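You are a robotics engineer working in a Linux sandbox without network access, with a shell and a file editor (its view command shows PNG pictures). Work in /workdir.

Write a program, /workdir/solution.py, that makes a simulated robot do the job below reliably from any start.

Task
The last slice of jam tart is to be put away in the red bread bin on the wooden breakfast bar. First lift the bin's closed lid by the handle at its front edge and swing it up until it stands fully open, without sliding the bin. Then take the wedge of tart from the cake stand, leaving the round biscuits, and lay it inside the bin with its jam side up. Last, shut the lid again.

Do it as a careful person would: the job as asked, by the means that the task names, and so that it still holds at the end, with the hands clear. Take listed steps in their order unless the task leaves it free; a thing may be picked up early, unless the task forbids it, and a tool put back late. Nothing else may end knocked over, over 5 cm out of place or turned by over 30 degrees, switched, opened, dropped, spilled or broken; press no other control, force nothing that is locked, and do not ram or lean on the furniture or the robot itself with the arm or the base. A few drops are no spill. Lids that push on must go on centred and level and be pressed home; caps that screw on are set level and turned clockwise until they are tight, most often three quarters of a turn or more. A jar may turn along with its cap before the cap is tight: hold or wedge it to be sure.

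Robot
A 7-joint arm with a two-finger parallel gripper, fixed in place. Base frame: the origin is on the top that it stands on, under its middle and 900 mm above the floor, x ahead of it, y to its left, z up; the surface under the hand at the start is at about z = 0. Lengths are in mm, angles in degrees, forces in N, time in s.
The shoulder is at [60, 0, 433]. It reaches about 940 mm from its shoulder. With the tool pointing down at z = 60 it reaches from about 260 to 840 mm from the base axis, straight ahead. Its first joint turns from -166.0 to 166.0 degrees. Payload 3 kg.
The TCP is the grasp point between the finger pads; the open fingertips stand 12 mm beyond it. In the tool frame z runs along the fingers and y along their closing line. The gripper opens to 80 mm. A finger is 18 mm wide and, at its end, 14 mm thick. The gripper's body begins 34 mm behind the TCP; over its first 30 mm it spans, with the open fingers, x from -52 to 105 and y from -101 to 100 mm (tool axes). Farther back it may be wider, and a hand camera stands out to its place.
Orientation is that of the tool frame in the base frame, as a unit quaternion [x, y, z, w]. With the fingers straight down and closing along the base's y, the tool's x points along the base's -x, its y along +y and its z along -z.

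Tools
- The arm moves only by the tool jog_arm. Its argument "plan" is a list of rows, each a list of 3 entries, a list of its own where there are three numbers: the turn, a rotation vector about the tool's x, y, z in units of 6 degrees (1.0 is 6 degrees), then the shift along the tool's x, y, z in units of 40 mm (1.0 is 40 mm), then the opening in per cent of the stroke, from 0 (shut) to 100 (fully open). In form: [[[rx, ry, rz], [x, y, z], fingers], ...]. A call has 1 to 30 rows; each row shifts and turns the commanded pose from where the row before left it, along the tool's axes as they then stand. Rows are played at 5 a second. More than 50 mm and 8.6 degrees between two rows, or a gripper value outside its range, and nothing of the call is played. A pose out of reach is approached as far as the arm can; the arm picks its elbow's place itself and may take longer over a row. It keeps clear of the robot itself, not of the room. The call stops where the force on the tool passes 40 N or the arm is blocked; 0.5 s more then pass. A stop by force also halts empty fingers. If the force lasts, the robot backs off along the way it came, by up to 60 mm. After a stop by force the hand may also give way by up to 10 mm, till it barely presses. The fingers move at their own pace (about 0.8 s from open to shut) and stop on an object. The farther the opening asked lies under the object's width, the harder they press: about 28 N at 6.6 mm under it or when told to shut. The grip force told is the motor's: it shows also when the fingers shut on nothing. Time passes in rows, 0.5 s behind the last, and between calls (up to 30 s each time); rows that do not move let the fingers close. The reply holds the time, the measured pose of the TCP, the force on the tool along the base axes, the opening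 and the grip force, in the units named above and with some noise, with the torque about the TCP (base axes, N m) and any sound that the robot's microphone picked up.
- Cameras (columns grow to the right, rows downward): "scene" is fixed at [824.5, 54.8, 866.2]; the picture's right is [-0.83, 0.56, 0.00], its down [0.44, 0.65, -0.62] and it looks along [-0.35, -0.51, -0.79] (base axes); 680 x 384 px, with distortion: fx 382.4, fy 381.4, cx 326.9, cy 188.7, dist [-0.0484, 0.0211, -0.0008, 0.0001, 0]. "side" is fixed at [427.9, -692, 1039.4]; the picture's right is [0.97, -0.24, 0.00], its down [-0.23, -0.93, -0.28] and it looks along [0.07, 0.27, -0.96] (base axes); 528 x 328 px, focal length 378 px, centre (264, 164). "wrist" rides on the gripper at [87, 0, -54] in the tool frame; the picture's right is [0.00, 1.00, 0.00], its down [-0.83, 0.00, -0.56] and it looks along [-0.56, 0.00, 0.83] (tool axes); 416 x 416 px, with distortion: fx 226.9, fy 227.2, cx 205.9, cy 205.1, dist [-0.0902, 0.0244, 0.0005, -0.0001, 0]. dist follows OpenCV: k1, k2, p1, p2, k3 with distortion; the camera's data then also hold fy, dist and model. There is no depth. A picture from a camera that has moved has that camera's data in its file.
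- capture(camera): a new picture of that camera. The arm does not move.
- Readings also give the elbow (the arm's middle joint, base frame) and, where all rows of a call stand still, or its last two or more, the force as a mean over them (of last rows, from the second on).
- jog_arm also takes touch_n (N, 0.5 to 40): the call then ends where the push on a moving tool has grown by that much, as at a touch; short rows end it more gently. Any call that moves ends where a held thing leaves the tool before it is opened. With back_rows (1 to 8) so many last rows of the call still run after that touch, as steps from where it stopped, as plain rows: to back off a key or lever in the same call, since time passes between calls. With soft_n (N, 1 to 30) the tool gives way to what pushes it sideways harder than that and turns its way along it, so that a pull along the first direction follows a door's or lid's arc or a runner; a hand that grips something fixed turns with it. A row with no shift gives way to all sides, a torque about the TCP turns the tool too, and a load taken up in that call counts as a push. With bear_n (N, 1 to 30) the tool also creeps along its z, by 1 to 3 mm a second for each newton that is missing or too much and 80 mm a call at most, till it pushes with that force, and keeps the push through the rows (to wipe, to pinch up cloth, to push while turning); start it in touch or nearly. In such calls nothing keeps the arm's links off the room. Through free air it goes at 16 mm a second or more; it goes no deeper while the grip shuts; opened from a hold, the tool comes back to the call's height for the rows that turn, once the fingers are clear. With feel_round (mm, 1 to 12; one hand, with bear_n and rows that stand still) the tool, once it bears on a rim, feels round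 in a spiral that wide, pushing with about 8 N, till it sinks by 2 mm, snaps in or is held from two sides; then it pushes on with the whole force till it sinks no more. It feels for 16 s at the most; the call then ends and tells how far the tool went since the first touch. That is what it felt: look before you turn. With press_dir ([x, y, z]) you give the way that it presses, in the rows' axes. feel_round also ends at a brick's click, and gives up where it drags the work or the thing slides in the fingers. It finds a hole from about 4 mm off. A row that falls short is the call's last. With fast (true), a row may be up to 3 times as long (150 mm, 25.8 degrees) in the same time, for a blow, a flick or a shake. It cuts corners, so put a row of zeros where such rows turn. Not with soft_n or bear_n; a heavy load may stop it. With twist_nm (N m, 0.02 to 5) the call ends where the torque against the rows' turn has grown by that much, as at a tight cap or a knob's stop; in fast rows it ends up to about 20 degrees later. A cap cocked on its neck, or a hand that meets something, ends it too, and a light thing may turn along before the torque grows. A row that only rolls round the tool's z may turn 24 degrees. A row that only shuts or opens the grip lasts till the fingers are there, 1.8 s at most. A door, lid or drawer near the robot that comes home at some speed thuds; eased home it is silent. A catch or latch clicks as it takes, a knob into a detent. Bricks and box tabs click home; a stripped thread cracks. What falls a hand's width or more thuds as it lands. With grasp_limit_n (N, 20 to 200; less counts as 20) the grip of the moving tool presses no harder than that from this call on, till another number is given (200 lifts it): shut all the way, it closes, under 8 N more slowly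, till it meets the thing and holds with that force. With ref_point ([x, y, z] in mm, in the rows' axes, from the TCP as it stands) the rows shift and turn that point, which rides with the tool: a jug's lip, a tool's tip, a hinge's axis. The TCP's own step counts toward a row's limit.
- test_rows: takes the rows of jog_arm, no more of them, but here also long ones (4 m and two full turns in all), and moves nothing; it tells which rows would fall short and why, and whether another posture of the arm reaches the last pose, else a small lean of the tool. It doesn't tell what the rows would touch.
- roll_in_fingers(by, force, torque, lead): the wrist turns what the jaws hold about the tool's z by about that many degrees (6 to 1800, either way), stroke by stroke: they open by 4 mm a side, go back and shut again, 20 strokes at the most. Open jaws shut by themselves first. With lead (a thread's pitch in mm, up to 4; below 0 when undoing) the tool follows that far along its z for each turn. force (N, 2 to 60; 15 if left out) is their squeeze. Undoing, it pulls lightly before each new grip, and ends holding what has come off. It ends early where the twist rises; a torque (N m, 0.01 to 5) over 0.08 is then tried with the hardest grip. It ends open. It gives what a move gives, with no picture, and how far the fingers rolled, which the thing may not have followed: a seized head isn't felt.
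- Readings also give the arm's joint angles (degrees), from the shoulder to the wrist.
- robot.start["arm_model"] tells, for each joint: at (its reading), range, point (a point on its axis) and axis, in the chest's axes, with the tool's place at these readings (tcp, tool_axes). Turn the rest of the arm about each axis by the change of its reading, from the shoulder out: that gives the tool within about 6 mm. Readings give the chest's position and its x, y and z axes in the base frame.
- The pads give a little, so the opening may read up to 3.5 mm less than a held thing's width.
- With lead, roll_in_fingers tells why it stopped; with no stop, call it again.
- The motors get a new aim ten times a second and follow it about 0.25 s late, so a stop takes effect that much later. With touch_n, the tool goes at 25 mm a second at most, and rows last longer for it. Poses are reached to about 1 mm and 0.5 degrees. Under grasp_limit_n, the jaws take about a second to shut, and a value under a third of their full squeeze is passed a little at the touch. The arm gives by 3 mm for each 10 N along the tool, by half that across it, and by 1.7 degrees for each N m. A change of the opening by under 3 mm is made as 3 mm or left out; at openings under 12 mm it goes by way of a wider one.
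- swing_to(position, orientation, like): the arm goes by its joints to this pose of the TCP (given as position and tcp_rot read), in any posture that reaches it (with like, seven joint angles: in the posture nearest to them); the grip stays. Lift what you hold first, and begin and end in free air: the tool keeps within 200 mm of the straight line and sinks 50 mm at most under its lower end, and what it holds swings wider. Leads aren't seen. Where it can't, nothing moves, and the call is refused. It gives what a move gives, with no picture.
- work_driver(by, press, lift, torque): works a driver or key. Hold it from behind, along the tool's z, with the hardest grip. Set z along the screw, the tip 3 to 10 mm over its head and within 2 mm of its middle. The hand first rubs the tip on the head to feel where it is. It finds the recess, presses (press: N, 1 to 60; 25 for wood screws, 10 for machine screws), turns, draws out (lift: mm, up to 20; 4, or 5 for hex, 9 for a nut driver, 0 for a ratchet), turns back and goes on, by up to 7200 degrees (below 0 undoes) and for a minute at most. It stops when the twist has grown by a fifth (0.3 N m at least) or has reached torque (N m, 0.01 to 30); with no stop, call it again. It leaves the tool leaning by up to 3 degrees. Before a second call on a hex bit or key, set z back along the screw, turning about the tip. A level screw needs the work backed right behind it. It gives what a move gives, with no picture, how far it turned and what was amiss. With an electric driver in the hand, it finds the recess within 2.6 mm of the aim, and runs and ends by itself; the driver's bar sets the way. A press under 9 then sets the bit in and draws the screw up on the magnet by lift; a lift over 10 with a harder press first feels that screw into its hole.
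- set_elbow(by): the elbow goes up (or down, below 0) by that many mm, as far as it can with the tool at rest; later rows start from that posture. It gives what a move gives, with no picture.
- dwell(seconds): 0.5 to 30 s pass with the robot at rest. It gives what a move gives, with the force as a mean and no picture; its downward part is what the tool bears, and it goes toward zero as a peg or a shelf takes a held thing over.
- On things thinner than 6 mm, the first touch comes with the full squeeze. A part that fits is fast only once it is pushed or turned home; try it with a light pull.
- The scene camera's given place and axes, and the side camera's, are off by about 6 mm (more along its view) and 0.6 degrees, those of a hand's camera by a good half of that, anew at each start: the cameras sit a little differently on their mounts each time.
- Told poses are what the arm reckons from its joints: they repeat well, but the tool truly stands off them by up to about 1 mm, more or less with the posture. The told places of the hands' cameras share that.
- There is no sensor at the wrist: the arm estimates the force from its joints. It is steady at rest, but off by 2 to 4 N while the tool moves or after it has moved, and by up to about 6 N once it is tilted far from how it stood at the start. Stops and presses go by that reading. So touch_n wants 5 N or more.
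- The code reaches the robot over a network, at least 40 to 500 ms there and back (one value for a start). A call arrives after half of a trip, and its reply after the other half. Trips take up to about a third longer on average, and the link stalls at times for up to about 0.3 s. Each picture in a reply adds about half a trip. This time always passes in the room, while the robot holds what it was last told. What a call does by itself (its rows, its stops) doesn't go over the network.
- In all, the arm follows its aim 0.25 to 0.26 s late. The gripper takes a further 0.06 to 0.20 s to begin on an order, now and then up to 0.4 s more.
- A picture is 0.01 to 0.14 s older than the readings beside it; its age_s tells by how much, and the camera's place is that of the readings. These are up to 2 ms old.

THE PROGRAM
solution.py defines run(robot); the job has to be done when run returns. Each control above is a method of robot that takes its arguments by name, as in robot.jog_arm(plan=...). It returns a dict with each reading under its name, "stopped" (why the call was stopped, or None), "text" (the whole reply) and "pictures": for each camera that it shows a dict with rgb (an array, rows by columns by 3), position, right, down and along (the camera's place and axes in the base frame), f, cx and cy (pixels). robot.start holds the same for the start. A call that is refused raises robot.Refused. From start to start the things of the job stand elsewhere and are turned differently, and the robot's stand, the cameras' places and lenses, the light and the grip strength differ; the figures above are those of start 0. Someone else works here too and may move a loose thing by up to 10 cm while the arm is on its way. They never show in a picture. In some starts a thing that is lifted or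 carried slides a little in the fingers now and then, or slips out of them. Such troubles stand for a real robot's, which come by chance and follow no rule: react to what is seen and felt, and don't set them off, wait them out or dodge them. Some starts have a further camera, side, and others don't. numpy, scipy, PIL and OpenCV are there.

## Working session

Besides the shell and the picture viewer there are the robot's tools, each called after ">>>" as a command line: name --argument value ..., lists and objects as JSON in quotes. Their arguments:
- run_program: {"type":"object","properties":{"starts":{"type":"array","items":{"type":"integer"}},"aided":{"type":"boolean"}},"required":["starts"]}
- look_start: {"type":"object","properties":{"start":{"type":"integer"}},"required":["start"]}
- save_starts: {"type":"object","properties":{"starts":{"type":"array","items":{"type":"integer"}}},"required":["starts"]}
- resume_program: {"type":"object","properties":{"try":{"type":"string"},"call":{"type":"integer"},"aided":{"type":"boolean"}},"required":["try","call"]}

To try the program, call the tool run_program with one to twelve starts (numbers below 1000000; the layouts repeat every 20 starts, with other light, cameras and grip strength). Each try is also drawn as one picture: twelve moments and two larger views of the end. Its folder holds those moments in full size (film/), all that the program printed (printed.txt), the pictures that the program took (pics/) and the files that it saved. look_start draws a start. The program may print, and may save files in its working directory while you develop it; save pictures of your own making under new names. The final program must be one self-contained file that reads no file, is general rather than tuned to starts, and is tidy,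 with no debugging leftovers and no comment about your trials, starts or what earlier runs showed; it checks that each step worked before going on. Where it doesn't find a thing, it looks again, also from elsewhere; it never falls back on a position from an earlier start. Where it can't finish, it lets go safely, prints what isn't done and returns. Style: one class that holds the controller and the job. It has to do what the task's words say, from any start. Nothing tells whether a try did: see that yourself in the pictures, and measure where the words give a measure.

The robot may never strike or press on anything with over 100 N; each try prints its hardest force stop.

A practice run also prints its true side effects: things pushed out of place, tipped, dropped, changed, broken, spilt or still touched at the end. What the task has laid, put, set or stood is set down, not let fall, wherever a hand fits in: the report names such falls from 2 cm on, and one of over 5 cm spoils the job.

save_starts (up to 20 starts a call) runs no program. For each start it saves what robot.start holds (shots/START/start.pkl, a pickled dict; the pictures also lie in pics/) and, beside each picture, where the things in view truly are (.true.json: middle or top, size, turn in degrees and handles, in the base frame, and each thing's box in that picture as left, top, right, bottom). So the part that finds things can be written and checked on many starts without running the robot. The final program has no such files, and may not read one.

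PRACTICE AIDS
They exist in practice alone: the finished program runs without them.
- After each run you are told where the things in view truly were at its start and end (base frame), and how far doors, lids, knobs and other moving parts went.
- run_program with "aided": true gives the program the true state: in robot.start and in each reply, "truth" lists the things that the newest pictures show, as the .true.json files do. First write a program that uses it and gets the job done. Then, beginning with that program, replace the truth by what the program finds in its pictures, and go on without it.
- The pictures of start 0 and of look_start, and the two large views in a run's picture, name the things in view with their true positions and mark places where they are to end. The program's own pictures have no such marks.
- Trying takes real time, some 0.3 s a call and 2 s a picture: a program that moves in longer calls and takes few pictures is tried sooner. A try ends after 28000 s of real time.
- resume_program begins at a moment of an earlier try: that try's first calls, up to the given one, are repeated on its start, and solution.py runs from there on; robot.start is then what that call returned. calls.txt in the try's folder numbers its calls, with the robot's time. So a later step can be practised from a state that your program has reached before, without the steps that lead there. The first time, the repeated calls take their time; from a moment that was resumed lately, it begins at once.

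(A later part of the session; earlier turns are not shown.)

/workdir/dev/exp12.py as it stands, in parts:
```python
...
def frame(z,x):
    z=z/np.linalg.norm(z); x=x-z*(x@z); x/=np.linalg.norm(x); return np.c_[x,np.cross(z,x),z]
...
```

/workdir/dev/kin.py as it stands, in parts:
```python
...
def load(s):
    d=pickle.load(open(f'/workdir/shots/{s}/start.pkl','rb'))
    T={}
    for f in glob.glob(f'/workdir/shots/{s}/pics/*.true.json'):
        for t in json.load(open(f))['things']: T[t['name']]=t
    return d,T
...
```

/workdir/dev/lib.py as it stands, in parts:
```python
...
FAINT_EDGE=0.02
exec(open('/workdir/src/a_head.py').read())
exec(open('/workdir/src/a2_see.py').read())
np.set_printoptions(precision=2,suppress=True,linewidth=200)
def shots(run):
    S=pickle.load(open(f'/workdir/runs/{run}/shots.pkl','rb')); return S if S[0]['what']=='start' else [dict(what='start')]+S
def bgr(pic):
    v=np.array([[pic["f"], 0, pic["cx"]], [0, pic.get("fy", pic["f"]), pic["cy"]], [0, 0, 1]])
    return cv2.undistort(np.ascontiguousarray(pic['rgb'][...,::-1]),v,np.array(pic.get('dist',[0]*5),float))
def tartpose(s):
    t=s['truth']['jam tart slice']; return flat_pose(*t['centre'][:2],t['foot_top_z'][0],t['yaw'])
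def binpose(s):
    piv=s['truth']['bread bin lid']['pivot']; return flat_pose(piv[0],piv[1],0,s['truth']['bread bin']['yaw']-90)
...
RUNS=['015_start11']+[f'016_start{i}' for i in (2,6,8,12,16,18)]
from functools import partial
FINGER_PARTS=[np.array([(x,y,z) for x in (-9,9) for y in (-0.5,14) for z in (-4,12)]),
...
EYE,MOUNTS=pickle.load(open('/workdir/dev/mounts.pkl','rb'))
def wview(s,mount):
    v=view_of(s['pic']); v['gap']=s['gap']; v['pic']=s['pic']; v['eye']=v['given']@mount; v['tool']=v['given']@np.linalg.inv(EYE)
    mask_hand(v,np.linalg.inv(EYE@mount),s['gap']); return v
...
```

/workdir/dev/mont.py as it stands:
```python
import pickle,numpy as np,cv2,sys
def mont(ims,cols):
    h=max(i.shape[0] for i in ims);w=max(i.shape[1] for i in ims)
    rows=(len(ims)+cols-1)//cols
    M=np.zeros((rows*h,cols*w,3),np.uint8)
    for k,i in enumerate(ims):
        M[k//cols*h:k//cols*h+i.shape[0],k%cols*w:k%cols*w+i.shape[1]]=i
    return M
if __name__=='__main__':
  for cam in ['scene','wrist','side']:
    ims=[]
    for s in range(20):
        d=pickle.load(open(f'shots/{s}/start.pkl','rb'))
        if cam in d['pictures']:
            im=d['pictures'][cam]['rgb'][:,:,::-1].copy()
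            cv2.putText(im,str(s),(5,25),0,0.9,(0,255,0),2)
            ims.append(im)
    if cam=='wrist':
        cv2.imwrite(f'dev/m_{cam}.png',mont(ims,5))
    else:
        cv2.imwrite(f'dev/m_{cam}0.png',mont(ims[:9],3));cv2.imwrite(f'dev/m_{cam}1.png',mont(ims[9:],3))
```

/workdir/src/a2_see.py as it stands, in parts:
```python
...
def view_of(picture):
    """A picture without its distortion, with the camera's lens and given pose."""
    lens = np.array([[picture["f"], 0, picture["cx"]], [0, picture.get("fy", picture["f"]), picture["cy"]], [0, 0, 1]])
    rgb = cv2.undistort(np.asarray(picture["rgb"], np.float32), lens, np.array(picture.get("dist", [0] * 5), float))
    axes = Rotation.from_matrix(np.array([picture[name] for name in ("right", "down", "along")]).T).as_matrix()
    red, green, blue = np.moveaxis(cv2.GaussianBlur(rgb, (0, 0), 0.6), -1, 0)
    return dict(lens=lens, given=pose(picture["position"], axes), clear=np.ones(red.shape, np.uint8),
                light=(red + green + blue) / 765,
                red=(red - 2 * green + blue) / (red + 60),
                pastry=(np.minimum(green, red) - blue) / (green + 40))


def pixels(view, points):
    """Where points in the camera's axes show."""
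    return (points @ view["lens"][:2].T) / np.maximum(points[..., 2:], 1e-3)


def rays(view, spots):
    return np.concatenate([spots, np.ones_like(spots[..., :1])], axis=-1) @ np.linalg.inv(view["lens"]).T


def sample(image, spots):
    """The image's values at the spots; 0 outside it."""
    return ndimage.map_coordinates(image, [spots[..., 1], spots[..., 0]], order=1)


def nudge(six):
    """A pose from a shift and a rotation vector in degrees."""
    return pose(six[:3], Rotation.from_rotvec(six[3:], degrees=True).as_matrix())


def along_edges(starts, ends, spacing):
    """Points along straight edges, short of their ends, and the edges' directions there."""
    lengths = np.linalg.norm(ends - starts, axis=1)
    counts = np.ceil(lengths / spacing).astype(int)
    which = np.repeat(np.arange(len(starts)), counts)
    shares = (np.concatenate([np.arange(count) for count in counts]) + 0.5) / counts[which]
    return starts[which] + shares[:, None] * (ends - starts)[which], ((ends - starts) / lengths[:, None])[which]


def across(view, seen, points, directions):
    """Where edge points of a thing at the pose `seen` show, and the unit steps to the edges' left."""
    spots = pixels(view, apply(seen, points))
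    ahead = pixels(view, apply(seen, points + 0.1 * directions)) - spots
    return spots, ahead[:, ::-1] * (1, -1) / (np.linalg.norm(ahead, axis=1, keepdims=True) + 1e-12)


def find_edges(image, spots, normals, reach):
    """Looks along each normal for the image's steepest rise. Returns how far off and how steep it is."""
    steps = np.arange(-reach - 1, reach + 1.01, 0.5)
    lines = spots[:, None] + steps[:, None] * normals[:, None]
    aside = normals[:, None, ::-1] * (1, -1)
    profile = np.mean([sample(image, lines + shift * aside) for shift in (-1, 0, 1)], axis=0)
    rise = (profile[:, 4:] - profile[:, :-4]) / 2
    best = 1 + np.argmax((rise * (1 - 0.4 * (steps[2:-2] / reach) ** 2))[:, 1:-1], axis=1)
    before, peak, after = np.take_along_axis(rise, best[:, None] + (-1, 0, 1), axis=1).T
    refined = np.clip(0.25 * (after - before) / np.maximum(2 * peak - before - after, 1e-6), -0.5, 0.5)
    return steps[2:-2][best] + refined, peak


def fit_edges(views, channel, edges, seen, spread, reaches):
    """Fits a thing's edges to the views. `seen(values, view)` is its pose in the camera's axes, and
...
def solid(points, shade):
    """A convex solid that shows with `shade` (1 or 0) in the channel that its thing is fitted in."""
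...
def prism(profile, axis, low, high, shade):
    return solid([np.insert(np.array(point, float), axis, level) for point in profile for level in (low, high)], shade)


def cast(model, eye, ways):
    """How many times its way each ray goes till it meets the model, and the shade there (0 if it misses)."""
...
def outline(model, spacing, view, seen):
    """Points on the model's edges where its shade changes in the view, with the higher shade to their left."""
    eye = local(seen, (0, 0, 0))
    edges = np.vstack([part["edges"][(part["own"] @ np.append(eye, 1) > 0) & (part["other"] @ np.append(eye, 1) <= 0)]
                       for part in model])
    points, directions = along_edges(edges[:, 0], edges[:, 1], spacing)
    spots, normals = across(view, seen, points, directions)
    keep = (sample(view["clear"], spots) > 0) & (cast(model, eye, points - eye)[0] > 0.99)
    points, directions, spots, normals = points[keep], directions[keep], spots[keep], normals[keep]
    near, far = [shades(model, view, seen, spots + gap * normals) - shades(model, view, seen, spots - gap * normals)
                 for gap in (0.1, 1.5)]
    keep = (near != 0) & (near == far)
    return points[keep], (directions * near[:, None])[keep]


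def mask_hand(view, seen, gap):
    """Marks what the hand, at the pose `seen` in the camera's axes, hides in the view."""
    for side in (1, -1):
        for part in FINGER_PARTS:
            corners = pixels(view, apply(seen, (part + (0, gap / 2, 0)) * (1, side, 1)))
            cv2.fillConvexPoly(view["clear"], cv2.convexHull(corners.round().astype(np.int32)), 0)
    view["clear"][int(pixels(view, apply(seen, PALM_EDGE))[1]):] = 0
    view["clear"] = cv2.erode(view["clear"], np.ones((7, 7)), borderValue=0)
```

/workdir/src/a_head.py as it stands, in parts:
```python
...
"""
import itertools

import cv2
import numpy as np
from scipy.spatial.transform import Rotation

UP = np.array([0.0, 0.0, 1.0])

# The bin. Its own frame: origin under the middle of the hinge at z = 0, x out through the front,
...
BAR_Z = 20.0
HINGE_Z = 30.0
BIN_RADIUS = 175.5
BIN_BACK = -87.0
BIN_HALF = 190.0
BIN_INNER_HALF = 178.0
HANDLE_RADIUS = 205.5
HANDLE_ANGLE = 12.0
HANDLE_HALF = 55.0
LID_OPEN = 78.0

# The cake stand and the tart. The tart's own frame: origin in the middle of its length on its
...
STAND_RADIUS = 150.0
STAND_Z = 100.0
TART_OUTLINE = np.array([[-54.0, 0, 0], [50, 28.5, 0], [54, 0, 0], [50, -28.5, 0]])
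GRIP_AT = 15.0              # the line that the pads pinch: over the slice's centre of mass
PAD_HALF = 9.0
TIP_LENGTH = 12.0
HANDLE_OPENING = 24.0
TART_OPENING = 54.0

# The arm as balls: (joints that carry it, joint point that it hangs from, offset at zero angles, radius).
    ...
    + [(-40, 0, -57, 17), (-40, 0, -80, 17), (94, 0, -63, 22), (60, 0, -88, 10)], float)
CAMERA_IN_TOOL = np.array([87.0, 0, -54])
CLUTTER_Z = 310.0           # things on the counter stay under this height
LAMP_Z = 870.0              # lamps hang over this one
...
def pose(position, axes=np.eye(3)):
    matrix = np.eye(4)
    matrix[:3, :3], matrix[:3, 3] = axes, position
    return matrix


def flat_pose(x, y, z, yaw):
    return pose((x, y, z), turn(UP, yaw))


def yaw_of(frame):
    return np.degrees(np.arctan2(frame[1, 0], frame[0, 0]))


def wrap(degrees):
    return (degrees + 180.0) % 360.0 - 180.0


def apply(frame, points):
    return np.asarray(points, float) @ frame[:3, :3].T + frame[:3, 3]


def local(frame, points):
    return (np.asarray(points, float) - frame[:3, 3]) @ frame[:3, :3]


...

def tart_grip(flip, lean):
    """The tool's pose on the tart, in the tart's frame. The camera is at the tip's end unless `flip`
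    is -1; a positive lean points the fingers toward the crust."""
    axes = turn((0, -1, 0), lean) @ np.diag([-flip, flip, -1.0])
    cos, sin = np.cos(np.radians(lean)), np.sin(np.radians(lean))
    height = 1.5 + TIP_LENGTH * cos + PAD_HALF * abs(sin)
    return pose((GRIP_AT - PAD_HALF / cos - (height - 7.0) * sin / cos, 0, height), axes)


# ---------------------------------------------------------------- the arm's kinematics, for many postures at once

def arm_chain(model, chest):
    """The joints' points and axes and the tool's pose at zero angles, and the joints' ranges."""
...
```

```bash
cd /workdir; ls runs/016_start2 runs/016_start2/pics | head -40 | tr '\n' ' '; cat > dev/t6.py <<'EOF'
exec(open('/workdir/dev/lib.py').read())
S=shots('015_start11')
for i,s in enumerate(S[12:],12):
    B=binpose(s); t=s['truth']['jam tart slice']; print(i,s['what'],local(B,t['centre']),wrap(t['yaw']-yaw_of(B)),t['tilt'],local(B,s['tool'][:3,3]),s['truth']['bread bin lid']['now'])
# where the lettering is
ims=[]
for r in ('016_start2','016_start8'):
    s=shots(r)[2]; v=wview(s,MOUNTS[r]); A,Y=np.meshgrid(np.radians(np.arange(50,0,-0.125)),np.arange(-70,70,0.25),indexing='ij')
    uv=pixels(v,apply(np.linalg.inv(v['eye'])@binpose(s),np.stack([169.2*np.cos(A),Y,30+169.2*np.sin(A)],-1))).astype(np.float32)
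    red=cv2.remap(v['red'],uv[...,0],uv[...,1],cv2.INTER_LINEAR); w=(red<0.2)[60:260,100:460]
    print(np.degrees(A[60:260,0])[w.mean(1)>0.1][[0,-1]],Y[0,100:460][w.mean(0)>0.1][[0,-1]],w.mean(1).max())
EOF
python3 dev/t6.py; tail -25 runs/015_start11/calls.txt | cut -c1-170
```

```text
runs/016_start2: calls.txt film film.png log.txt pics printed.txt shots.pkl solution.py  runs/016_start2/pics: 000_scene.json 000_scene.png 000_side.json 000_side.png 000_wrist.json 000_wrist.png 004_wrist.json 004_wrist.png 010_wrist.json 010_wrist.png 012_wrist.json 012_wrist.png 028_wrist.json 028_wrist.png 035_wrist.json 035_wrist.png 039_wrist.json 039_wrist.png 041_wrist.json 041_wrist.png 043_wrist.json 043_wrist.png 046_wrist.json 046_wrist.png 066_wrist.json 066_wrist.png 069_wrist.json 069_wrist.png 071_wrist.json 12 tart [215.08  54.76  80.  ] 173.0 0 [210.47  55.28  91.6 ] 78.0
13 tart [105.04  -1.17  52.  ] -180.0 0 [99.93 -1.06 62.7 ] 78.0
14 tart [104.     0.82  39.  ] -180.0 0 [99.71  0.44 49.8 ] 78.0
15 tart [104.     0.82  39.  ] -180.0 0 [209.68  54.57 105.1 ] 78.0
16 bin [104.     0.82  39.  ] -180.0 0 [ 67.34  78.29 335.3 ] 78.0
17 bin [104.     0.82  39.  ] -180.0 0 [ 28.46  48.2  278.3 ] 78.0
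18 bin [ 55.2  -68.05  39.  ] 179.0 0 [256.67  61.49 136.1 ] -0.0
[36.62 30.  ] [-28.5   30.25] 0.4305555555555556
[37.  30.5] [-29.5  28.5] 0.4083333333333333
51 83.2 s jog_arm
52 83.5 s capture
53 84.9 s jog_arm
54 88.6 s jog_arm
55 88.9 s capture
56 91.7 s swing_to
57 93.7 s swing_to
58 95.7 s swing_to
59 97.6 s swing_to
60 98.0 s test_rows
61 98.3 s capture
62 99.8 s jog_arm
63 100.2 s capture
64 103.3 s jog_arm
65 104.6 s dwell
66 106.0 s jog_arm
67 107.4 s dwell
68 110.2 s jog_arm
69 113.0 s jog_arm
70 115.8 s jog_arm
71 120.3 s jog_arm
72 121.5 s jog_arm
73 123.0 s jog_arm
74 124.4 s jog_arm
75 124.7 s capture
```

```bash
cd /workdir; python3 - <<'EOF'
s=open('src/a_head.py').read()
s=s.replace('''import itertools

import cv2
import numpy as np
from scipy.spatial.transform import Rotation
''','''import itertools

import cv2
import numpy as np
from scipy import ndimage
from scipy.spatial import ConvexHull
from scipy.spatial.transform import Rotation
''')
s=s.replace('''BIN_INNER_HALF = 178.0
''','''BIN_INNER_HALF = 179.0
LID_RADIUS = 169.2
''').replace('''LID_OPEN = 78.0
''','''LETTERS_ANGLE = 33.5
LID_OPEN = 78.0
''').replace('''STAND_Z = 100.0
''','''STAND_RING = 90.0
STAND_Z = 100.0
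''').replace('''GRIP_AT = 15.0              # the line that the pads pinch: over the slice's centre of mass
PAD_HALF = 9.0
TIP_LENGTH = 12.0
HANDLE_OPENING = 24.0
TART_OPENING = 54.0
''','''TART_TOP = 15.5
BALANCE = 11.0              # the slice hangs level when it is pinched at this x
SQUASH = 2.8                # how far under its width the fingers shut on it

# The gripper, in the tool frame; a finger's y counts from its pad's face.
PAD_HALF = 9.0
TIP_LENGTH = 12.0
HANDLE_OPENING = 24.0
PAD_EDGES = np.array([[(8.3, 3.5, 12), (8.3, 8.3, 12)], [(8.3, 9.3, 11), (8.3, 9.3, -2.4)],
                      [(6.8, 7.9, -3.4), (-6.8, 7.9, -3.4)], [(-8.3, 6.9, -3.4), (-8.3, 3, -3.4)]])
FINGER_PARTS = [np.array(list(itertools.product((-9, 9), (-0.5, 14), (-4, 12)))),
                np.array([(x, y, z) for x in (-10, 10) for y, z in ((7, -3), (17, -3), (9, -36), (34, -36), (34, -24))])]
PALM_EDGE = (18.0, 0, -34)
# Shifts of the hand's camera on its mount that are tried, in its own axes.
MOUNT_SHIFTS = np.array(list(itertools.product(range(-14, 15), range(-14, 15), range(-18, 19, 3))), float)
FAINT_EDGE = 0.02
''').replace('''CAMERA_IN_TOOL = np.array([87.0, 0, -54])
''','')
s=s.replace('''def tart_grip(flip, lean):
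    """The tool's pose on the tart, in the tart's frame. The camera is at the tip's end unless `flip`
    is -1; a positive lean points the fingers toward the crust."""''','''def tart_grip(flip, lean, pinch):
    """The tool's pose on the tart, in the tart's frame, with the pads' edges at x = `pinch`. The camera
    is at the tip's end unless `flip` is -1; a positive lean points the fingers toward the crust."""''').replace('GRIP_AT - PAD_HALF / cos','pinch - PAD_HALF / cos')
s=s.replace('''

# ---------------------------------------------------------------- the arm's kinematics''','''

def tart_width(x):
    return 35.5 + 0.536 * x


# ---------------------------------------------------------------- the arm's kinematics''')
open('src/a_head.py','w').write(s)

s=open('src/a2_see.py').read()
s=s.replace('given=pose(picture','eye=pose(picture')
s=s.replace('''    best = 1 + np.argmax((rise * (1 - 0.4 * (steps[2:-2] / reach) ** 2))[:, 1:-1], axis=1)
    before, peak, after = np.take_along_axis(rise, best[:, None] + (-1, 0, 1), axis=1).T
    refined = np.clip(0.25 * (after - before) / np.maximum(2 * peak - before - after, 1e-6), -0.5, 0.5)
    return steps[2:-2][best] + refined, peak
''','''    peaks = rise[:, 1:-1] * (rise[:, 1:-1] >= np.maximum(rise[:, :-2], rise[:, 2:]))
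    best = np.argmax(peaks * (1 - 0.4 * (steps[3:-3] / reach) ** 2), axis=1)
    before, peak, after = np.take_along_axis(rise, best[:, None] + (0, 1, 2), axis=1).T
    refined = np.clip(0.25 * (after - before) / np.maximum(2 * peak - before - after, 1e-6), -0.25, 0.25)
    return steps[3:-3][best] + refined, peaks[np.arange(len(best)), best]
''')
s=s.replace('''def along_edges(starts, ends, spacing):
    """Points along straight edges, short of their ends, and the edges' directions there."""
''','''def along_edges(edges, spacing):
    """Points along straight edges, short of their ends, and the edges' directions there."""
    starts, ends = edges[:, 0], edges[:, 1]
''').replace('along_edges(edges[:, 0], edges[:, 1], spacing)','along_edges(edges, spacing)')
s=s[:s.index('def mask_hand')].rstrip()+'''


def fit_model(views, channel, models, spacing, guess, spread, reaches):
    """The pose near the guess at which the model for each view fits best, and the share of its edges found."""
    model_in = {id(view): model for view, model in zip(views, models)}
    values, share = fit_edges(views, channel, lambda view, seen: outline(model_in[id(view)], spacing, view, seen),
                              lambda values, view: np.linalg.inv(view["eye"]) @ guess @ nudge(values),
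                              np.array(spread, float), reaches)
    return guess @ nudge(values), share


def ground_plan(view, channel, centre, half, cell):
    """A channel redrawn from above on the level of `centre`: the map (NaN where unseen) and its cells' places."""
    steps = np.arange(-half, half + cell / 2, cell)
    places = centre + np.stack([*np.meshgrid(steps, steps), np.zeros((len(steps), len(steps)))], axis=-1)
    spots = pixels(view, local(view["eye"], places))
    return np.where(sample(view["clear"], spots) > 0, sample(view[channel], spots), np.nan), places


def on_level(view, spot, z):
    """The place at height z that shows at a spot."""
    way = view["eye"][:3, :3] @ rays(view, np.asarray(spot, float))
    return view["eye"][:3, 3] + way * (z - view["eye"][2, 3]) / min(way[2], -1e-3)


# ---------------------------------------------------------------- the hand in its own camera

def pad_edges(gap):
    """Points and directions on the borders of both dark pads, in the tool frame."""
    edges = PAD_EDGES + (0, gap / 2, 0)
    return along_edges(np.vstack([edges, edges[:, ::-1] * (1, -1, 1)]), 1.2)


def mask_hand(view, seen, gap):
    """Marks what the hand, at the pose `seen` in the camera's axes, hides in the view."""
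    for part, side in itertools.product(FINGER_PARTS, (1, -1)):
        corners = pixels(view, apply(seen, (part + (0, gap / 2, 0)) * (1, side, 1)))
        cv2.fillConvexPoly(view["clear"], cv2.convexHull(corners.round().astype(np.int32)), 0)
    view["clear"][int(pixels(view, apply(seen, PALM_EDGE))[1]):] = 0
    view["clear"] = cv2.erode(view["clear"], np.ones((5, 5)), borderValue=0)


# ---------------------------------------------------------------- finding the bin

def arc(radius, first, last, count):
    angles = np.radians(np.linspace(first, last, count))
    return list(zip(radius * np.cos(angles), HINGE_Z + radius * np.sin(angles)))


def bin_model(lid):
    """The bin's red sheets and black side walls. The shiny handle only hides what is behind it."""
    back, top = BIN_BACK + 0.6, HINGE_Z + BIN_RADIUS
    wall = arc(BIN_RADIUS, 0, 90, 13) + [(BIN_BACK, top), (BIN_BACK, BAR_Z), (BIN_RADIUS, BAR_Z)]
    sheets = [itertools.product((back, LID_RADIUS - 2), (BAR_Z + 1, HINGE_Z)),
              itertools.product((back, back + 4), (HINGE_Z, top - 2.3)),
              itertools.product((back, 0), (top - 5, top - 2.3)),
              arc(LID_RADIUS, lid - 1.5, 90, 3 + int((90 - lid) / 7)) + arc(LID_RADIUS - 3, lid - 1.5, 90, 2)]
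    middle = HANDLE_ANGLE + lid
    handle = arc(LID_RADIUS, middle - 2.5, middle + 2.5, 2) + arc(HANDLE_RADIUS + 7, middle - 2, middle + 2, 2)
    return ([prism(wall, 1, side * BIN_INNER_HALF, side * BIN_HALF, 0) for side in (1, -1)]
            + [prism(sheet, 1, -BIN_INNER_HALF, BIN_INNER_HALF, 1) for sheet in sheets]
            + [prism(handle, 1, -HANDLE_HALF - 3, HANDLE_HALF + 3, np.nan)])


def upright(frame, z):
    return flat_pose(frame[0, 3], frame[1, 3], z, yaw_of(frame))


def spot_bin(view, lid):
    """Looks for the bin, with its front to the robot, anywhere in a view. Returns (share of edges found, pose)."""
    red = cv2.morphologyEx((view["red"] > 0.25).astype(np.uint8), cv2.MORPH_CLOSE, np.ones((5, 5)))
    _, labels, stats, middles = cv2.connectedComponentsWithStats(red)
    model, best = bin_model(lid), (0.0, None)
    for label in 1 + np.argsort(-stats[1:, cv2.CC_STAT_AREA])[:3]:
        middle = on_level(view, middles[label], 140.0)
        mm_per_pixel = local(view["eye"], middle)[2] / view["lens"][0, 0]
        if not 150 < np.sqrt(stats[label, cv2.CC_STAT_AREA]) * mm_per_pixel < 500 or np.hypot(*middle[:2]) > 1200:
            continue
        blob = dict(view, red=cv2.GaussianBlur((labels == label).astype(np.float32), (0, 0), 1.5))
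        for yaw in np.degrees(np.arctan2(-middle[1], -middle[0])) + np.arange(-60, 61, 20):
            guess = flat_pose(*middle[:2], 0, yaw) @ pose((-60, 0, 0))
            guess, _ = fit_model([blob], "red", [model], 20, guess, (80, 80, 0.1, 0.01, 0.01, 20), (40, 30, 20, 10))
            guess, share = fit_model([view], "red", [model], 12, guess, (20, 20, 4, 0.3, 0.3, 5), (6, 4, 2))
            if share > best[0] and local(guess, (0, 0, 0))[0] > BIN_RADIUS:
                best = (share, upright(guess, 0))
    return best


def lid_angle(view, frame, expected):
    """The lid's angle, from where its handle and lettering break the red; None if they don't show."""
    angles = np.arange(-3, LID_OPEN + 3.1, 0.5)
    score = np.zeros(len(angles))
    for radius, angle, half, clear_of, least in ((HANDLE_RADIUS, HANDLE_ANGLE, 42, 3.0, 10),
                                                 (LID_RADIUS, LETTERS_ANGLE, 29, 6.0, 40)):
        turns = np.radians(angles[:, None, None] + angle + clear_of * np.array([-1, -0.4, -0.2, 0, 0.2, 0.4, 1])[:, None])
        points = np.stack(np.broadcast_arrays(radius * np.cos(turns), np.linspace(-half, half, 40),
                                              HINGE_Z + radius * np.sin(turns)), axis=-1)
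        spots = pixels(view, local(view["eye"], apply(frame, points)))
        red = sample(view["red"], spots)
        dip = (np.minimum(red[:, 0], red[:, -1]) - red[:, 1:-1].mean(axis=1)) * sample(view["clear"], spots).min(axis=1)
        score += np.clip(dip.mean(axis=1), 0, None) * (angle + angles < 87 + least * (radius > LID_RADIUS))
    near = score * (np.abs(angles - expected) < 6)
    score = near if near.max() > 0.12 else score
    return float(np.clip(angles[score.argmax()], 0, LID_OPEN)) if score.max() > 0.12 else None


# ---------------------------------------------------------------- finding the stand and the tart

def spot_stand(view, centre, half):
    """Looks around `centre` for the white plate with its gold rim and green ring. Returns (score, its middle)."""
    cell = 3.0
    centre = np.array([centre[0], centre[1], STAND_Z + 2])
    (colour, places), (light, _) = [ground_plan(view, name, centre, half, cell) for name in ("pastry", "light")]
    steps = np.arange(-STAND_RADIUS - 6, STAND_RADIUS + 7, cell)
    radius = np.hypot(*np.meshgrid(steps, steps))

    def ring(image, low, high):
        mask = ((radius >= low) & (radius <= high)).astype(np.float32)
        seen = cv2.filter2D(np.isfinite(image).astype(np.float32), -1, mask, borderType=cv2.BORDER_CONSTANT)
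        total = cv2.filter2D(np.nan_to_num(image).astype(np.float32), -1, mask, borderType=cv2.BORDER_CONSTANT)
        return np.where(seen > 0.45 * mask.sum(), total / np.maximum(seen, 1), np.nan)

    white = ring(colour, STAND_RING + 12, STAND_RADIUS - 14)
    green = ring(colour, STAND_RING - 2.5, STAND_RING + 2.5) - np.maximum(
        ring(colour, STAND_RING - 11, STAND_RING - 6), ring(colour, STAND_RING + 6, STAND_RING + 11))
    gold = ring(colour, STAND_RADIUS - 6, STAND_RADIUS) - white
    score = np.nan_to_num(np.minimum(green, gold) * (ring(light, STAND_RING + 12, STAND_RADIUS - 14) > 0.35))
    best = np.unravel_index(score.argmax(), score.shape)
    return score[best], places[best] - 2 * UP


def tart_model():
    """The slice's pastry (base, lattice and crust) and its jam."""
    def rod(a, b, profile):
        side = np.cross(np.append(np.subtract(b, a), 0), UP)
        return solid([np.append(end, z) + sign * width / 2 * side / np.linalg.norm(side)
                      for end in (a, b) for width, z in profile for sign in (1, -1)], 1)

    base = [(x, sign * y, z) for inset, z in ((1.7, 0), (0, 2.5), (0, 12.5), (1.7, 15))
            for x, y in ((inset - 53.2, 2.9 - inset / 2), (42.7 - inset, 28.5 - inset)) for sign in (1, -1)]
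    strip, crust = ((7.8, TART_TOP), (8, 16.3), (5.2, 19.5)), ((8, 9), (13, 15.1), (6.6, 20.6))
    return [solid(base, 1), prism([(-51.7, 0.9), (37.4, 20.9), (37.4, -20.9)], 2, 15, TART_TOP, 0),
            rod((-35.2, 5.1), (39.2, 19.1), strip), rod((-4.2, -9.6), (11.6, 12.6), strip),
            rod((46.2, -23.8), (51, 4.8), crust), rod((51, 3.2), (43.1, 25.1), crust)]


TART_MODEL = tart_model()


def tart_guesses(view, z, half):
    """The likeliest poses of a tart that lies jam up at about height z in the view."""
    cell = 2.0
    centre = on_level(view, view["lens"][:2, 2], z + TART_TOP)
    colour, places = ground_plan(view, "pastry", centre, half, cell)
    if not np.isfinite(colour).any():
        return []
    colour = np.nan_to_num(colour, nan=np.nanmedian(colour)).astype(np.float32)
    steps = np.arange(-68, 68.1, cell)
    grid = np.stack([*np.meshgrid(steps, steps), np.full((len(steps), len(steps)), TART_TOP)], axis=-1)
    reach, pastry = [image.reshape(grid.shape[:2])
                     for image in cast(TART_MODEL, 1e4 * UP, grid.reshape(-1, 3) - 1e4 * UP)]
    body = np.isfinite(reach)
    jam, margin = body & (pastry == 0), ndimage.binary_dilation(body, iterations=3) & ~body
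    pattern = (pastry / pastry.sum() - 0.7 * jam / jam.sum() - 0.3 * margin / margin.sum()).astype(np.float32)
    yaws = np.arange(0, 360, 7.5)
    scores = np.stack([cv2.filter2D(colour, -1, ndimage.rotate(pattern, -yaw, reshape=False, order=1)) for yaw in yaws])
    peaks = np.argwhere(scores == ndimage.maximum_filter(scores, (5, 9, 9), mode=("wrap", "nearest", "nearest")))
    peaks = peaks[np.argsort(-scores[tuple(peaks.T)])[:4]]
    return [flat_pose(*places[row, column, :2], z, yaws[k]) for k, row, column in peaks]


def fit_tart(view, guess, spread, reaches=(8, 5, 3, 2)):
    return fit_model([view], "pastry", [TART_MODEL], 2.5, guess, spread, reaches)
'''
open('src/a2_see.py','w').write(s)

s=open('dev/lib.py').read()
s=s[:s.index('from functools')]+'''
def calib(S,idx,spread=(6,6,6,.1,.1,.3)):
    v0=view_of(S[0]['pics']['wrist']) if 'pics' in S[0] else None
    E=np.linalg.inv(S[0]['tool'])@v0['eye'] if v0 else pickle.load(open('/workdir/dev/mounts.pkl','rb'))[0]
    V=[dict(v0,gap=S[0]['gap'])] if v0 else []
    V+=[dict(view_of(S[i]['pic']),gap=S[i]['gap']) for i in idx]; sc=0; seen=np.linalg.inv(E)
    for v in V:
        P,D=pad_edges(v['gap']); _,n=across(v,seen,P,D); soft=cv2.GaussianBlur(v['light'],(0,0),1.5); q=pixels(v,apply(seen,P)-MOUNT_SHIFTS[:,None])
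        sc=sc+(sample(soft,q+3*n)-sample(soft,q-3*n)).mean(1)
    C=pose(MOUNT_SHIFTS[sc.argmax()])
    val,share=fit_edges(V,'light',lambda v,s:pad_edges(v['gap']),lambda x,v:np.linalg.inv(E@C@nudge(x)),np.array(spread),(4,2,2))
    return E,C@nudge(val),share
def wview(s,E,mount):
    v=view_of(s['pic']); v['gap']=s['gap']; v['pic']=s['pic']; v['tool']=v['eye']@np.linalg.inv(E); v['eye']=v['eye']@mount
    mask_hand(v,np.linalg.inv(E@mount),s['gap']); return v
SK=flat_pose(0,1.55,0,-1.9)
def err(F,T): d=np.linalg.inv(T)@F; return np.array([*d[:3,3],yaw_of(d)])
'''
open('dev/lib.py','w').write(s)
EOF
cat > dev/t7.py <<'EOF'
exec(open('/workdir/dev/lib.py').read())
from kin import load
t0=time.time()
for st in range(20):
    d,T=load(st); piv=T['bread bin lid']['pivot']; B=flat_pose(piv[0],piv[1],0,T['bread bin']['yaw']-90); out=[]
    for cam in ('scene','side'):
        if cam not in d['pictures']: continue
        v=view_of(d['pictures'][cam]); sh,F=spot_bin(v,0); sc,c=spot_stand(v,(300,0),900)
        out.append(f"{cam} {sh:.2f} {err(F,B)[[0,1,3]].round().astype(int) if F is not None else None} st {sc:.3f} {(c-T['jam tart slice']['centre'])[:2].round().astype(int)}")
    print(st,' | '.join(out))
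print(time.time()-t0)
EOF
python3 dev/t7.py
```

```text
0 scene 0.98 [-1  6  0] st 0.029 [ 20 825] | side 0.99 [5 8 1] st 0.024 [ 50 -12]
1 scene 0.97 [11  5  1] st 0.029 [10 49] | side 0.78 [ 5 -9  1] st 0.017 [-47  46]
2 scene 0.99 [-2  3  1] st 0.037 [-8 46] | side 0.92 [-5 -5  0] st 0.017 [-23  58]
3 scene 0.00 None st 0.042 [29 56] | side 0.99 [-1  7  0] st 0.027 [23 56]
4 scene 1.00 [ 6 12  0] st 0.034 [23 42] | side 0.93 [  1 -36   0] st 0.016 [-730  -90]
5 scene 0.98 [19 -6  0] st 0.054 [-17  43] | side 0.95 [10 -8 -1] st 0.015 [ 4 52]
6 scene 0.85 [15  0  0] st 0.029 [30 34] | side 0.94 [ 4 -2  0] st 0.020 [45 34]
7 scene 1.00 [-19  -8   0] st 0.027 [-204 -690] | side 1.00 [-4  0  0] st 0.023 [12 54]
8 scene 0.99 [ 7 -5 -1] st 0.037 [56 39] | side 0.83 [ 9 -6  0] st 0.064 [62 48]
9 scene 0.99 [ 0 15 -1] st 0.057 [ -98 -533] | side 1.00 [7 5 1] st 0.039 [19 49]
10 scene 0.95 [ 7 -9 -1] st 0.025 [16 58] | side 1.00 [6 0 0] st 0.037 [   7 -569]
11 scene 0.95 [  5 -12   1] st 0.055 [39 29] | side 0.97 [4 1 0] st 0.018 [45 29]
12 scene 0.99 [-3 -5  0] st 0.048 [-432  248] | side 0.99 [-4  0  1] st 0.029 [ 57 -31]
13 scene 1.00 [ 9 10  1] st 0.045 [35  6] | side 1.00 [2 1 0] st 0.034 [50 24]
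14 scene 1.00 [ 9  1 -1] st 0.029 [  33 -455] | side 0.97 [-6  4  0] st 0.022 [24 58]
15 scene 0.99 [-4 -2 -1] st 0.038 [12 53] | side 0.98 [0 0 0] st 0.026 [ 111 -433]
16 scene 0.77 [-6  1  0] st 0.034 [56 10] | side 1.00 [8 0 0] st 0.027 [44 22]
17 scene 0.00 None st 0.056 [26 38] | side 1.00 [6 1 0] st 0.038 [11 53]
18 scene 0.88 [  4 -10   2] st 0.069 [39 19] | side 0.99 [3 8 1] st 0.020 [48 19]
19 scene 0.99 [ 7 -4 -1] st 0.026 [38 38]
16.055635452270508
```

```bash
cd /workdir; cat > dev/t8.py <<'EOF'
exec(open('/workdir/dev/lib.py').read())
from kin import load
ims=[]
for r in RUNS[1:4]:
    S=shots(r); E,M,sh=calib(S,(1,2,3,4,5)); v=wview(S[5],E,M); c0=tartpose(S[5])[:3,3]
    best=(0,)
    a=np.radians(np.arange(0,360,3)); ring=np.stack([np.cos(a),np.sin(a),0*a],1)
    G=c0+np.array([(x,y,0.5) for x in range(-80,81,2) for y in range(-80,81,2)])
    def val(C,R):
        return sample(v['pastry'],pixels(v,local(v['eye'],C[:,None]+R*ring)))
    for R in range(82,100,2):
        sc=np.percentile(val(G,R)-np.maximum(val(G,R-7),val(G,R+7)),30,axis=1)
        if sc.max()>best[0]: best=(sc.max(),R,G[sc.argmax()])
    C=best[2][None]; print(r,best,local(binpose(S[1]),C[0]))
    print(' '.join(f'{R}:{np.median(val(C,R)):.2f}' for R in list(range(80,100,2))+list(range(130,162,2))))
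for st in (3,17):
    d,T=load(st); v=view_of(d['pictures']['scene']); ims.append(np.hstack([bgr(d['pictures']['scene']),cv2.cvtColor(np.clip(v['red']*400,0,255).astype(np.uint8),8)]))
cv2.imwrite('dev/a.png',cv2.resize(np.vstack(ims),None,fx=0.7,fy=0.7,interpolation=cv2.INTER_AREA))
EOF
python3 dev/t8.py
```

```text
016_start2 (np.float32(0.123130575), 96, array([498. , 759. , 100.5])) [116.64 410.46 100.5 ]
80:0.10 82:0.10 84:0.10 86:0.09 88:0.09 90:0.10 92:0.14 94:0.24 96:0.29 98:0.23 130:0.08 132:0.08 134:0.08 136:0.11 138:0.18 140:0.32 142:0.38 144:0.35 146:0.32 148:0.26 150:0.24 152:0.24 154:0.24 156:0.23 158:0.23 160:0.23
016_start6 (np.float32(0.16255553), 96, array([ 332. , -654. ,  100.5])) [ 91.76 440.68 100.5 ]
80:0.10 82:0.10 84:0.10 86:0.10 88:0.10 90:0.11 92:0.15 94:0.24 96:0.27 98:0.23 130:0.09 132:0.09 134:0.09 136:0.11 138:0.19 140:0.34 142:0.40 144:0.39 146:0.36 148:0.30 150:0.27 152:0.27 154:0.27 156:0.27 158:0.28 160:0.28
016_start8 (np.float32(0.08194362), 96, array([828. , 186. , 100.5])) [ 20.49 479.15 100.5 ]
80:0.12 82:0.12 84:0.12 86:0.11 88:0.10 90:0.11 92:0.17 94:0.26 96:0.29 98:0.23 130:0.08 132:0.08 134:0.09 136:0.11 138:0.20 140:0.32 142:0.40 144:0.38 146:0.34 148:0.29 150:0.27 152:0.27 154:0.27 156:0.27 158:0.27 160:0.25
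```

View /workdir/dev/a.png

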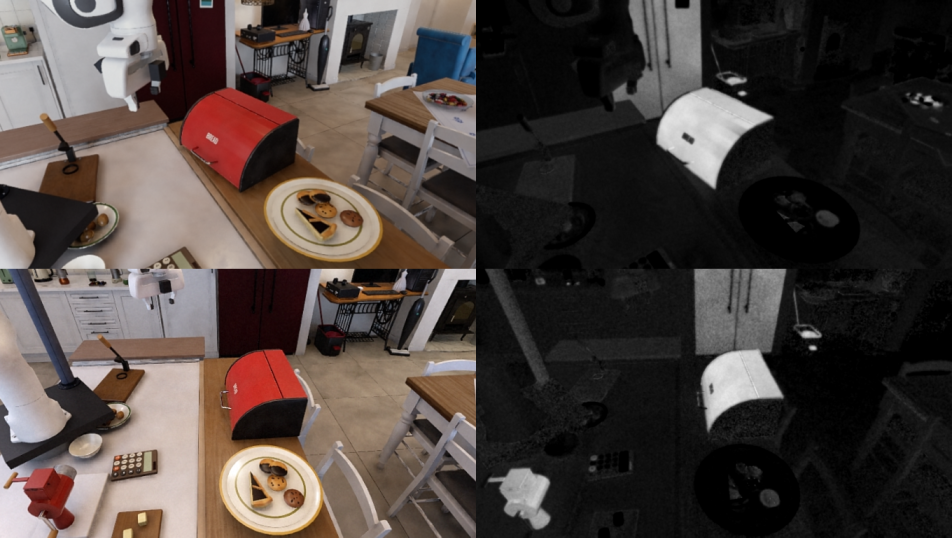

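```bash
cd /workdir; python3 - <<'EOF'
s=open('src/a_head.py').read()
s=s.replace('STAND_RING = 90.0\n','GOLD_RING = 142.5\nGREEN_RING = 96.0\n')
open('src/a_head.py','w').write(s)
s=open('src/a2_see.py').read()
a=s.index('def spot_stand'); b=s.index('def tart_model')
s=s[:a]+'''def spot_stand(view, centre, half):
    """Looks around `centre` for the white plate with a green and a gold ring.
    Returns (share of the rings found, its middle)."""
    cell = 3.0
    colour, places = ground_plan(view, "pastry", np.array([*centre[:2], STAND_Z]), half + STAND_RADIUS, cell)
    margin, score = int(STAND_RADIUS / cell), 0.0
    size = len(colour) - 2 * margin
    for angle in np.radians(np.arange(0, 360, 10)):
        offsets = np.outer([GREEN_RING - 9, GREEN_RING, GREEN_RING + 9, GOLD_RING - 12, GOLD_RING],
                           (np.sin(angle), np.cos(angle)))
        inner, green, outer, brim, gold = [colour[row:row + size, column:column + size]
                                           for row, column in margin + np.round(offsets / cell).astype(int)]
        rings = np.minimum((green - np.maximum(inner, outer)) / 0.05, (gold - np.maximum(brim, outer)) / 0.1)
        score = score + np.clip(np.nan_to_num(rings), 0, 1) / 36
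    row, column = np.unravel_index(score.argmax(), score.shape)
    return score[row, column], places[margin + row, margin + column]


'''+s[b:]
a=s.index('def spot_bin'); b=s.index('def lid_angle')
s=s[:a]+'''def red_patches(view):
    """The red patches of about the bin's size within the arm's reach, each as a mask and a place."""
    for darkest in (0.22, 0.1):
        red = ((view["red"] > 0.25) & (view["light"] > darkest)).astype(np.uint8)
        _, labels, stats, middles = cv2.connectedComponentsWithStats(
            cv2.morphologyEx(red, cv2.MORPH_CLOSE, np.ones((5, 5))))
        for label in 1 + np.argsort(-stats[1:, cv2.CC_STAT_AREA])[:3]:
            middle = on_level(view, middles[label], 140.0)
            size = np.sqrt(stats[label, cv2.CC_STAT_AREA]) * local(view["eye"], middle)[2] / view["lens"][0, 0]
            if 150 < size < 500 and np.hypot(*middle[:2]) < 1200:
                yield (labels == label).astype(np.float32), middle


def spot_bin(view, lid):
    """Looks anywhere in a view for the bin, with its front to the robot. Returns (share of edges found, pose)."""
    model, best = bin_model(lid), (0.0, None)
    for mask, middle in red_patches(view):
        patch = dict(view, red=cv2.GaussianBlur(mask, (0, 0), 1.5))
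        for yaw in np.degrees(np.arctan2(-middle[1], -middle[0])) + np.arange(-60, 61, 20):
            guess = flat_pose(*middle[:2], 0, yaw) @ pose((-60, 0, 0))
            guess, _ = fit_model([patch], "red", [model], 20, guess, (80, 80, 0.1, 0.01, 0.01, 20), (40, 30, 20, 10))
            guess, share = fit_model([view], "red", [model], 12, guess, (20, 20, 4, 0.3, 0.3, 5), (6, 4, 2))
            if share > best[0] and local(guess, (0, 0, 0))[0] > BIN_RADIUS:
                best = (share, upright(guess, 0))
        if best[0] > 0.9:
            break
    return best


'''+s[b:]
open('src/a2_see.py','w').write(s)
EOF
sed -i "s/for cam in ('scene','side'):/for cam in ('scene','side','wrist'):/; s/st {sc:.3f}/st {sc:.2f}/" dev/t7.py; python3 dev/t7.py
```

```text
0 scene 0.98 [-1  6  0] st 0.64 [ 44 -33] | side 0.99 [5 8 1] st 0.75 [ 41 -15] | wrist 0.75 [13  2  0] st 0.08 [ 83 663]
1 scene 0.97 [11  5  1] st 0.81 [13 43] | side 0.78 [ 5 -9  1] st 0.64 [ 7 52] | wrist 0.75 [ 6 -2  0] st 0.13 [13 46]
2 scene 0.99 [-2  3  1] st 0.87 [-17  52] | side 0.92 [-5 -5  0] st 0.67 [-14  55] | wrist 0.98 [ 8  7 -1] st 0.39 [-5 43]
3 scene 0.81 [ 3 -2  1] st 0.61 [20 59] | side 0.99 [-1  7  0] st 0.80 [23 47] | wrist 0.97 [2 0 0] st 0.39 [14 47]
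4 scene 1.00 [ 6 12  0] st 0.76 [26 33] | side 0.93 [  1 -36   0] st 0.12 [-13  75] | wrist 0.00 None st 0.57 [17 45]
5 scene 0.98 [19 -6  0] st 0.53 [-8 40] | side 0.95 [10 -8 -1] st 0.54 [10 46] | wrist 0.00 None st 0.61 [16 40]
6 scene 0.85 [15  0  0] st 0.71 [33 25] | side 0.94 [ 4 -2  0] st 0.80 [42 25] | wrist 0.94 [ 0 -1  0] st 0.04 [447 367]
7 scene 1.00 [-19  -8   0] st 0.46 [42 66] | side 1.00 [-4  0  0] st 0.80 [21 51] | wrist 0.00 None st 0.60 [18 42]
8 scene 0.99 [ 7 -5 -1] st 0.79 [53 27] | side 0.83 [ 9 -6  0] st 0.77 [62 39] | wrist 0.83 [ 8  3 -1] st 0.40 [65 33]
9 scene 0.99 [ 0 15 -1] st 0.36 [28 37] | side 1.00 [7 5 0] st 0.73 [22 40] | wrist 0.00 None st 0.63 [22 46]
10 scene 0.95 [ 7 -9 -1] st 0.55 [22 49] | side 1.00 [6 0 0] st 0.82 [16 46] | wrist 0.83 [13 -3  0] st 0.13 [13 43]
11 scene 0.95 [  5 -12   1] st 0.84 [48 35] | side 0.97 [4 1 0] st 0.80 [45 20] | wrist 0.98 [-1 -5  0] st 0.05 [153 542]
12 scene 0.99 [-3 -5  0] st 0.51 [ 51 -22] | side 0.99 [-4  0  1] st 0.84 [ 48 -31] | wrist 0.81 [4 4 1] st 0.07 [162 179]
13 scene 1.00 [ 9 10  1] st 0.87 [41 15] | side 1.00 [2 1 0] st 0.80 [47 18] | wrist 0.74 [ 5 -1  1] st 0.47 [44 21]
14 scene 1.00 [ 9  1 -1] st 0.69 [15 37] | side 0.97 [-6  4  0] st 0.74 [24 52] | wrist 0.00 None st 0.52 [18 49]
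15 scene 0.99 [-4 -2 -1] st 0.41 [24 50] | side 0.98 [0 0 0] st 0.80 [21 41] | wrist 0.00 None st 0.73 [18 47]
16 scene 0.77 [-6  1  0] st 0.57 [65 13] | side 1.00 [8 0 0] st 0.83 [38 16] | wrist 0.80 [7 5 1] st 0.54 [44 13]
17 scene 0.91 [ 4 15  1] st 0.79 [20 44] | side 1.00 [6 1 0] st 0.83 [14 44] | wrist 0.83 [ 3  6 -1] st 0.20 [17 41]
18 scene 0.88 [  4 -10   2] st 0.76 [48 25] | side 0.99 [3 8 1] st 0.74 [45 13] | wrist 0.64 [6 7 1] st 0.62 [48  7]
19 scene 0.99 [ 7 -4 -1] st 0.80 [38 29] | wrist 0.79 [10  5 -1] st 0.34 [41 17]
17.215871334075928
```

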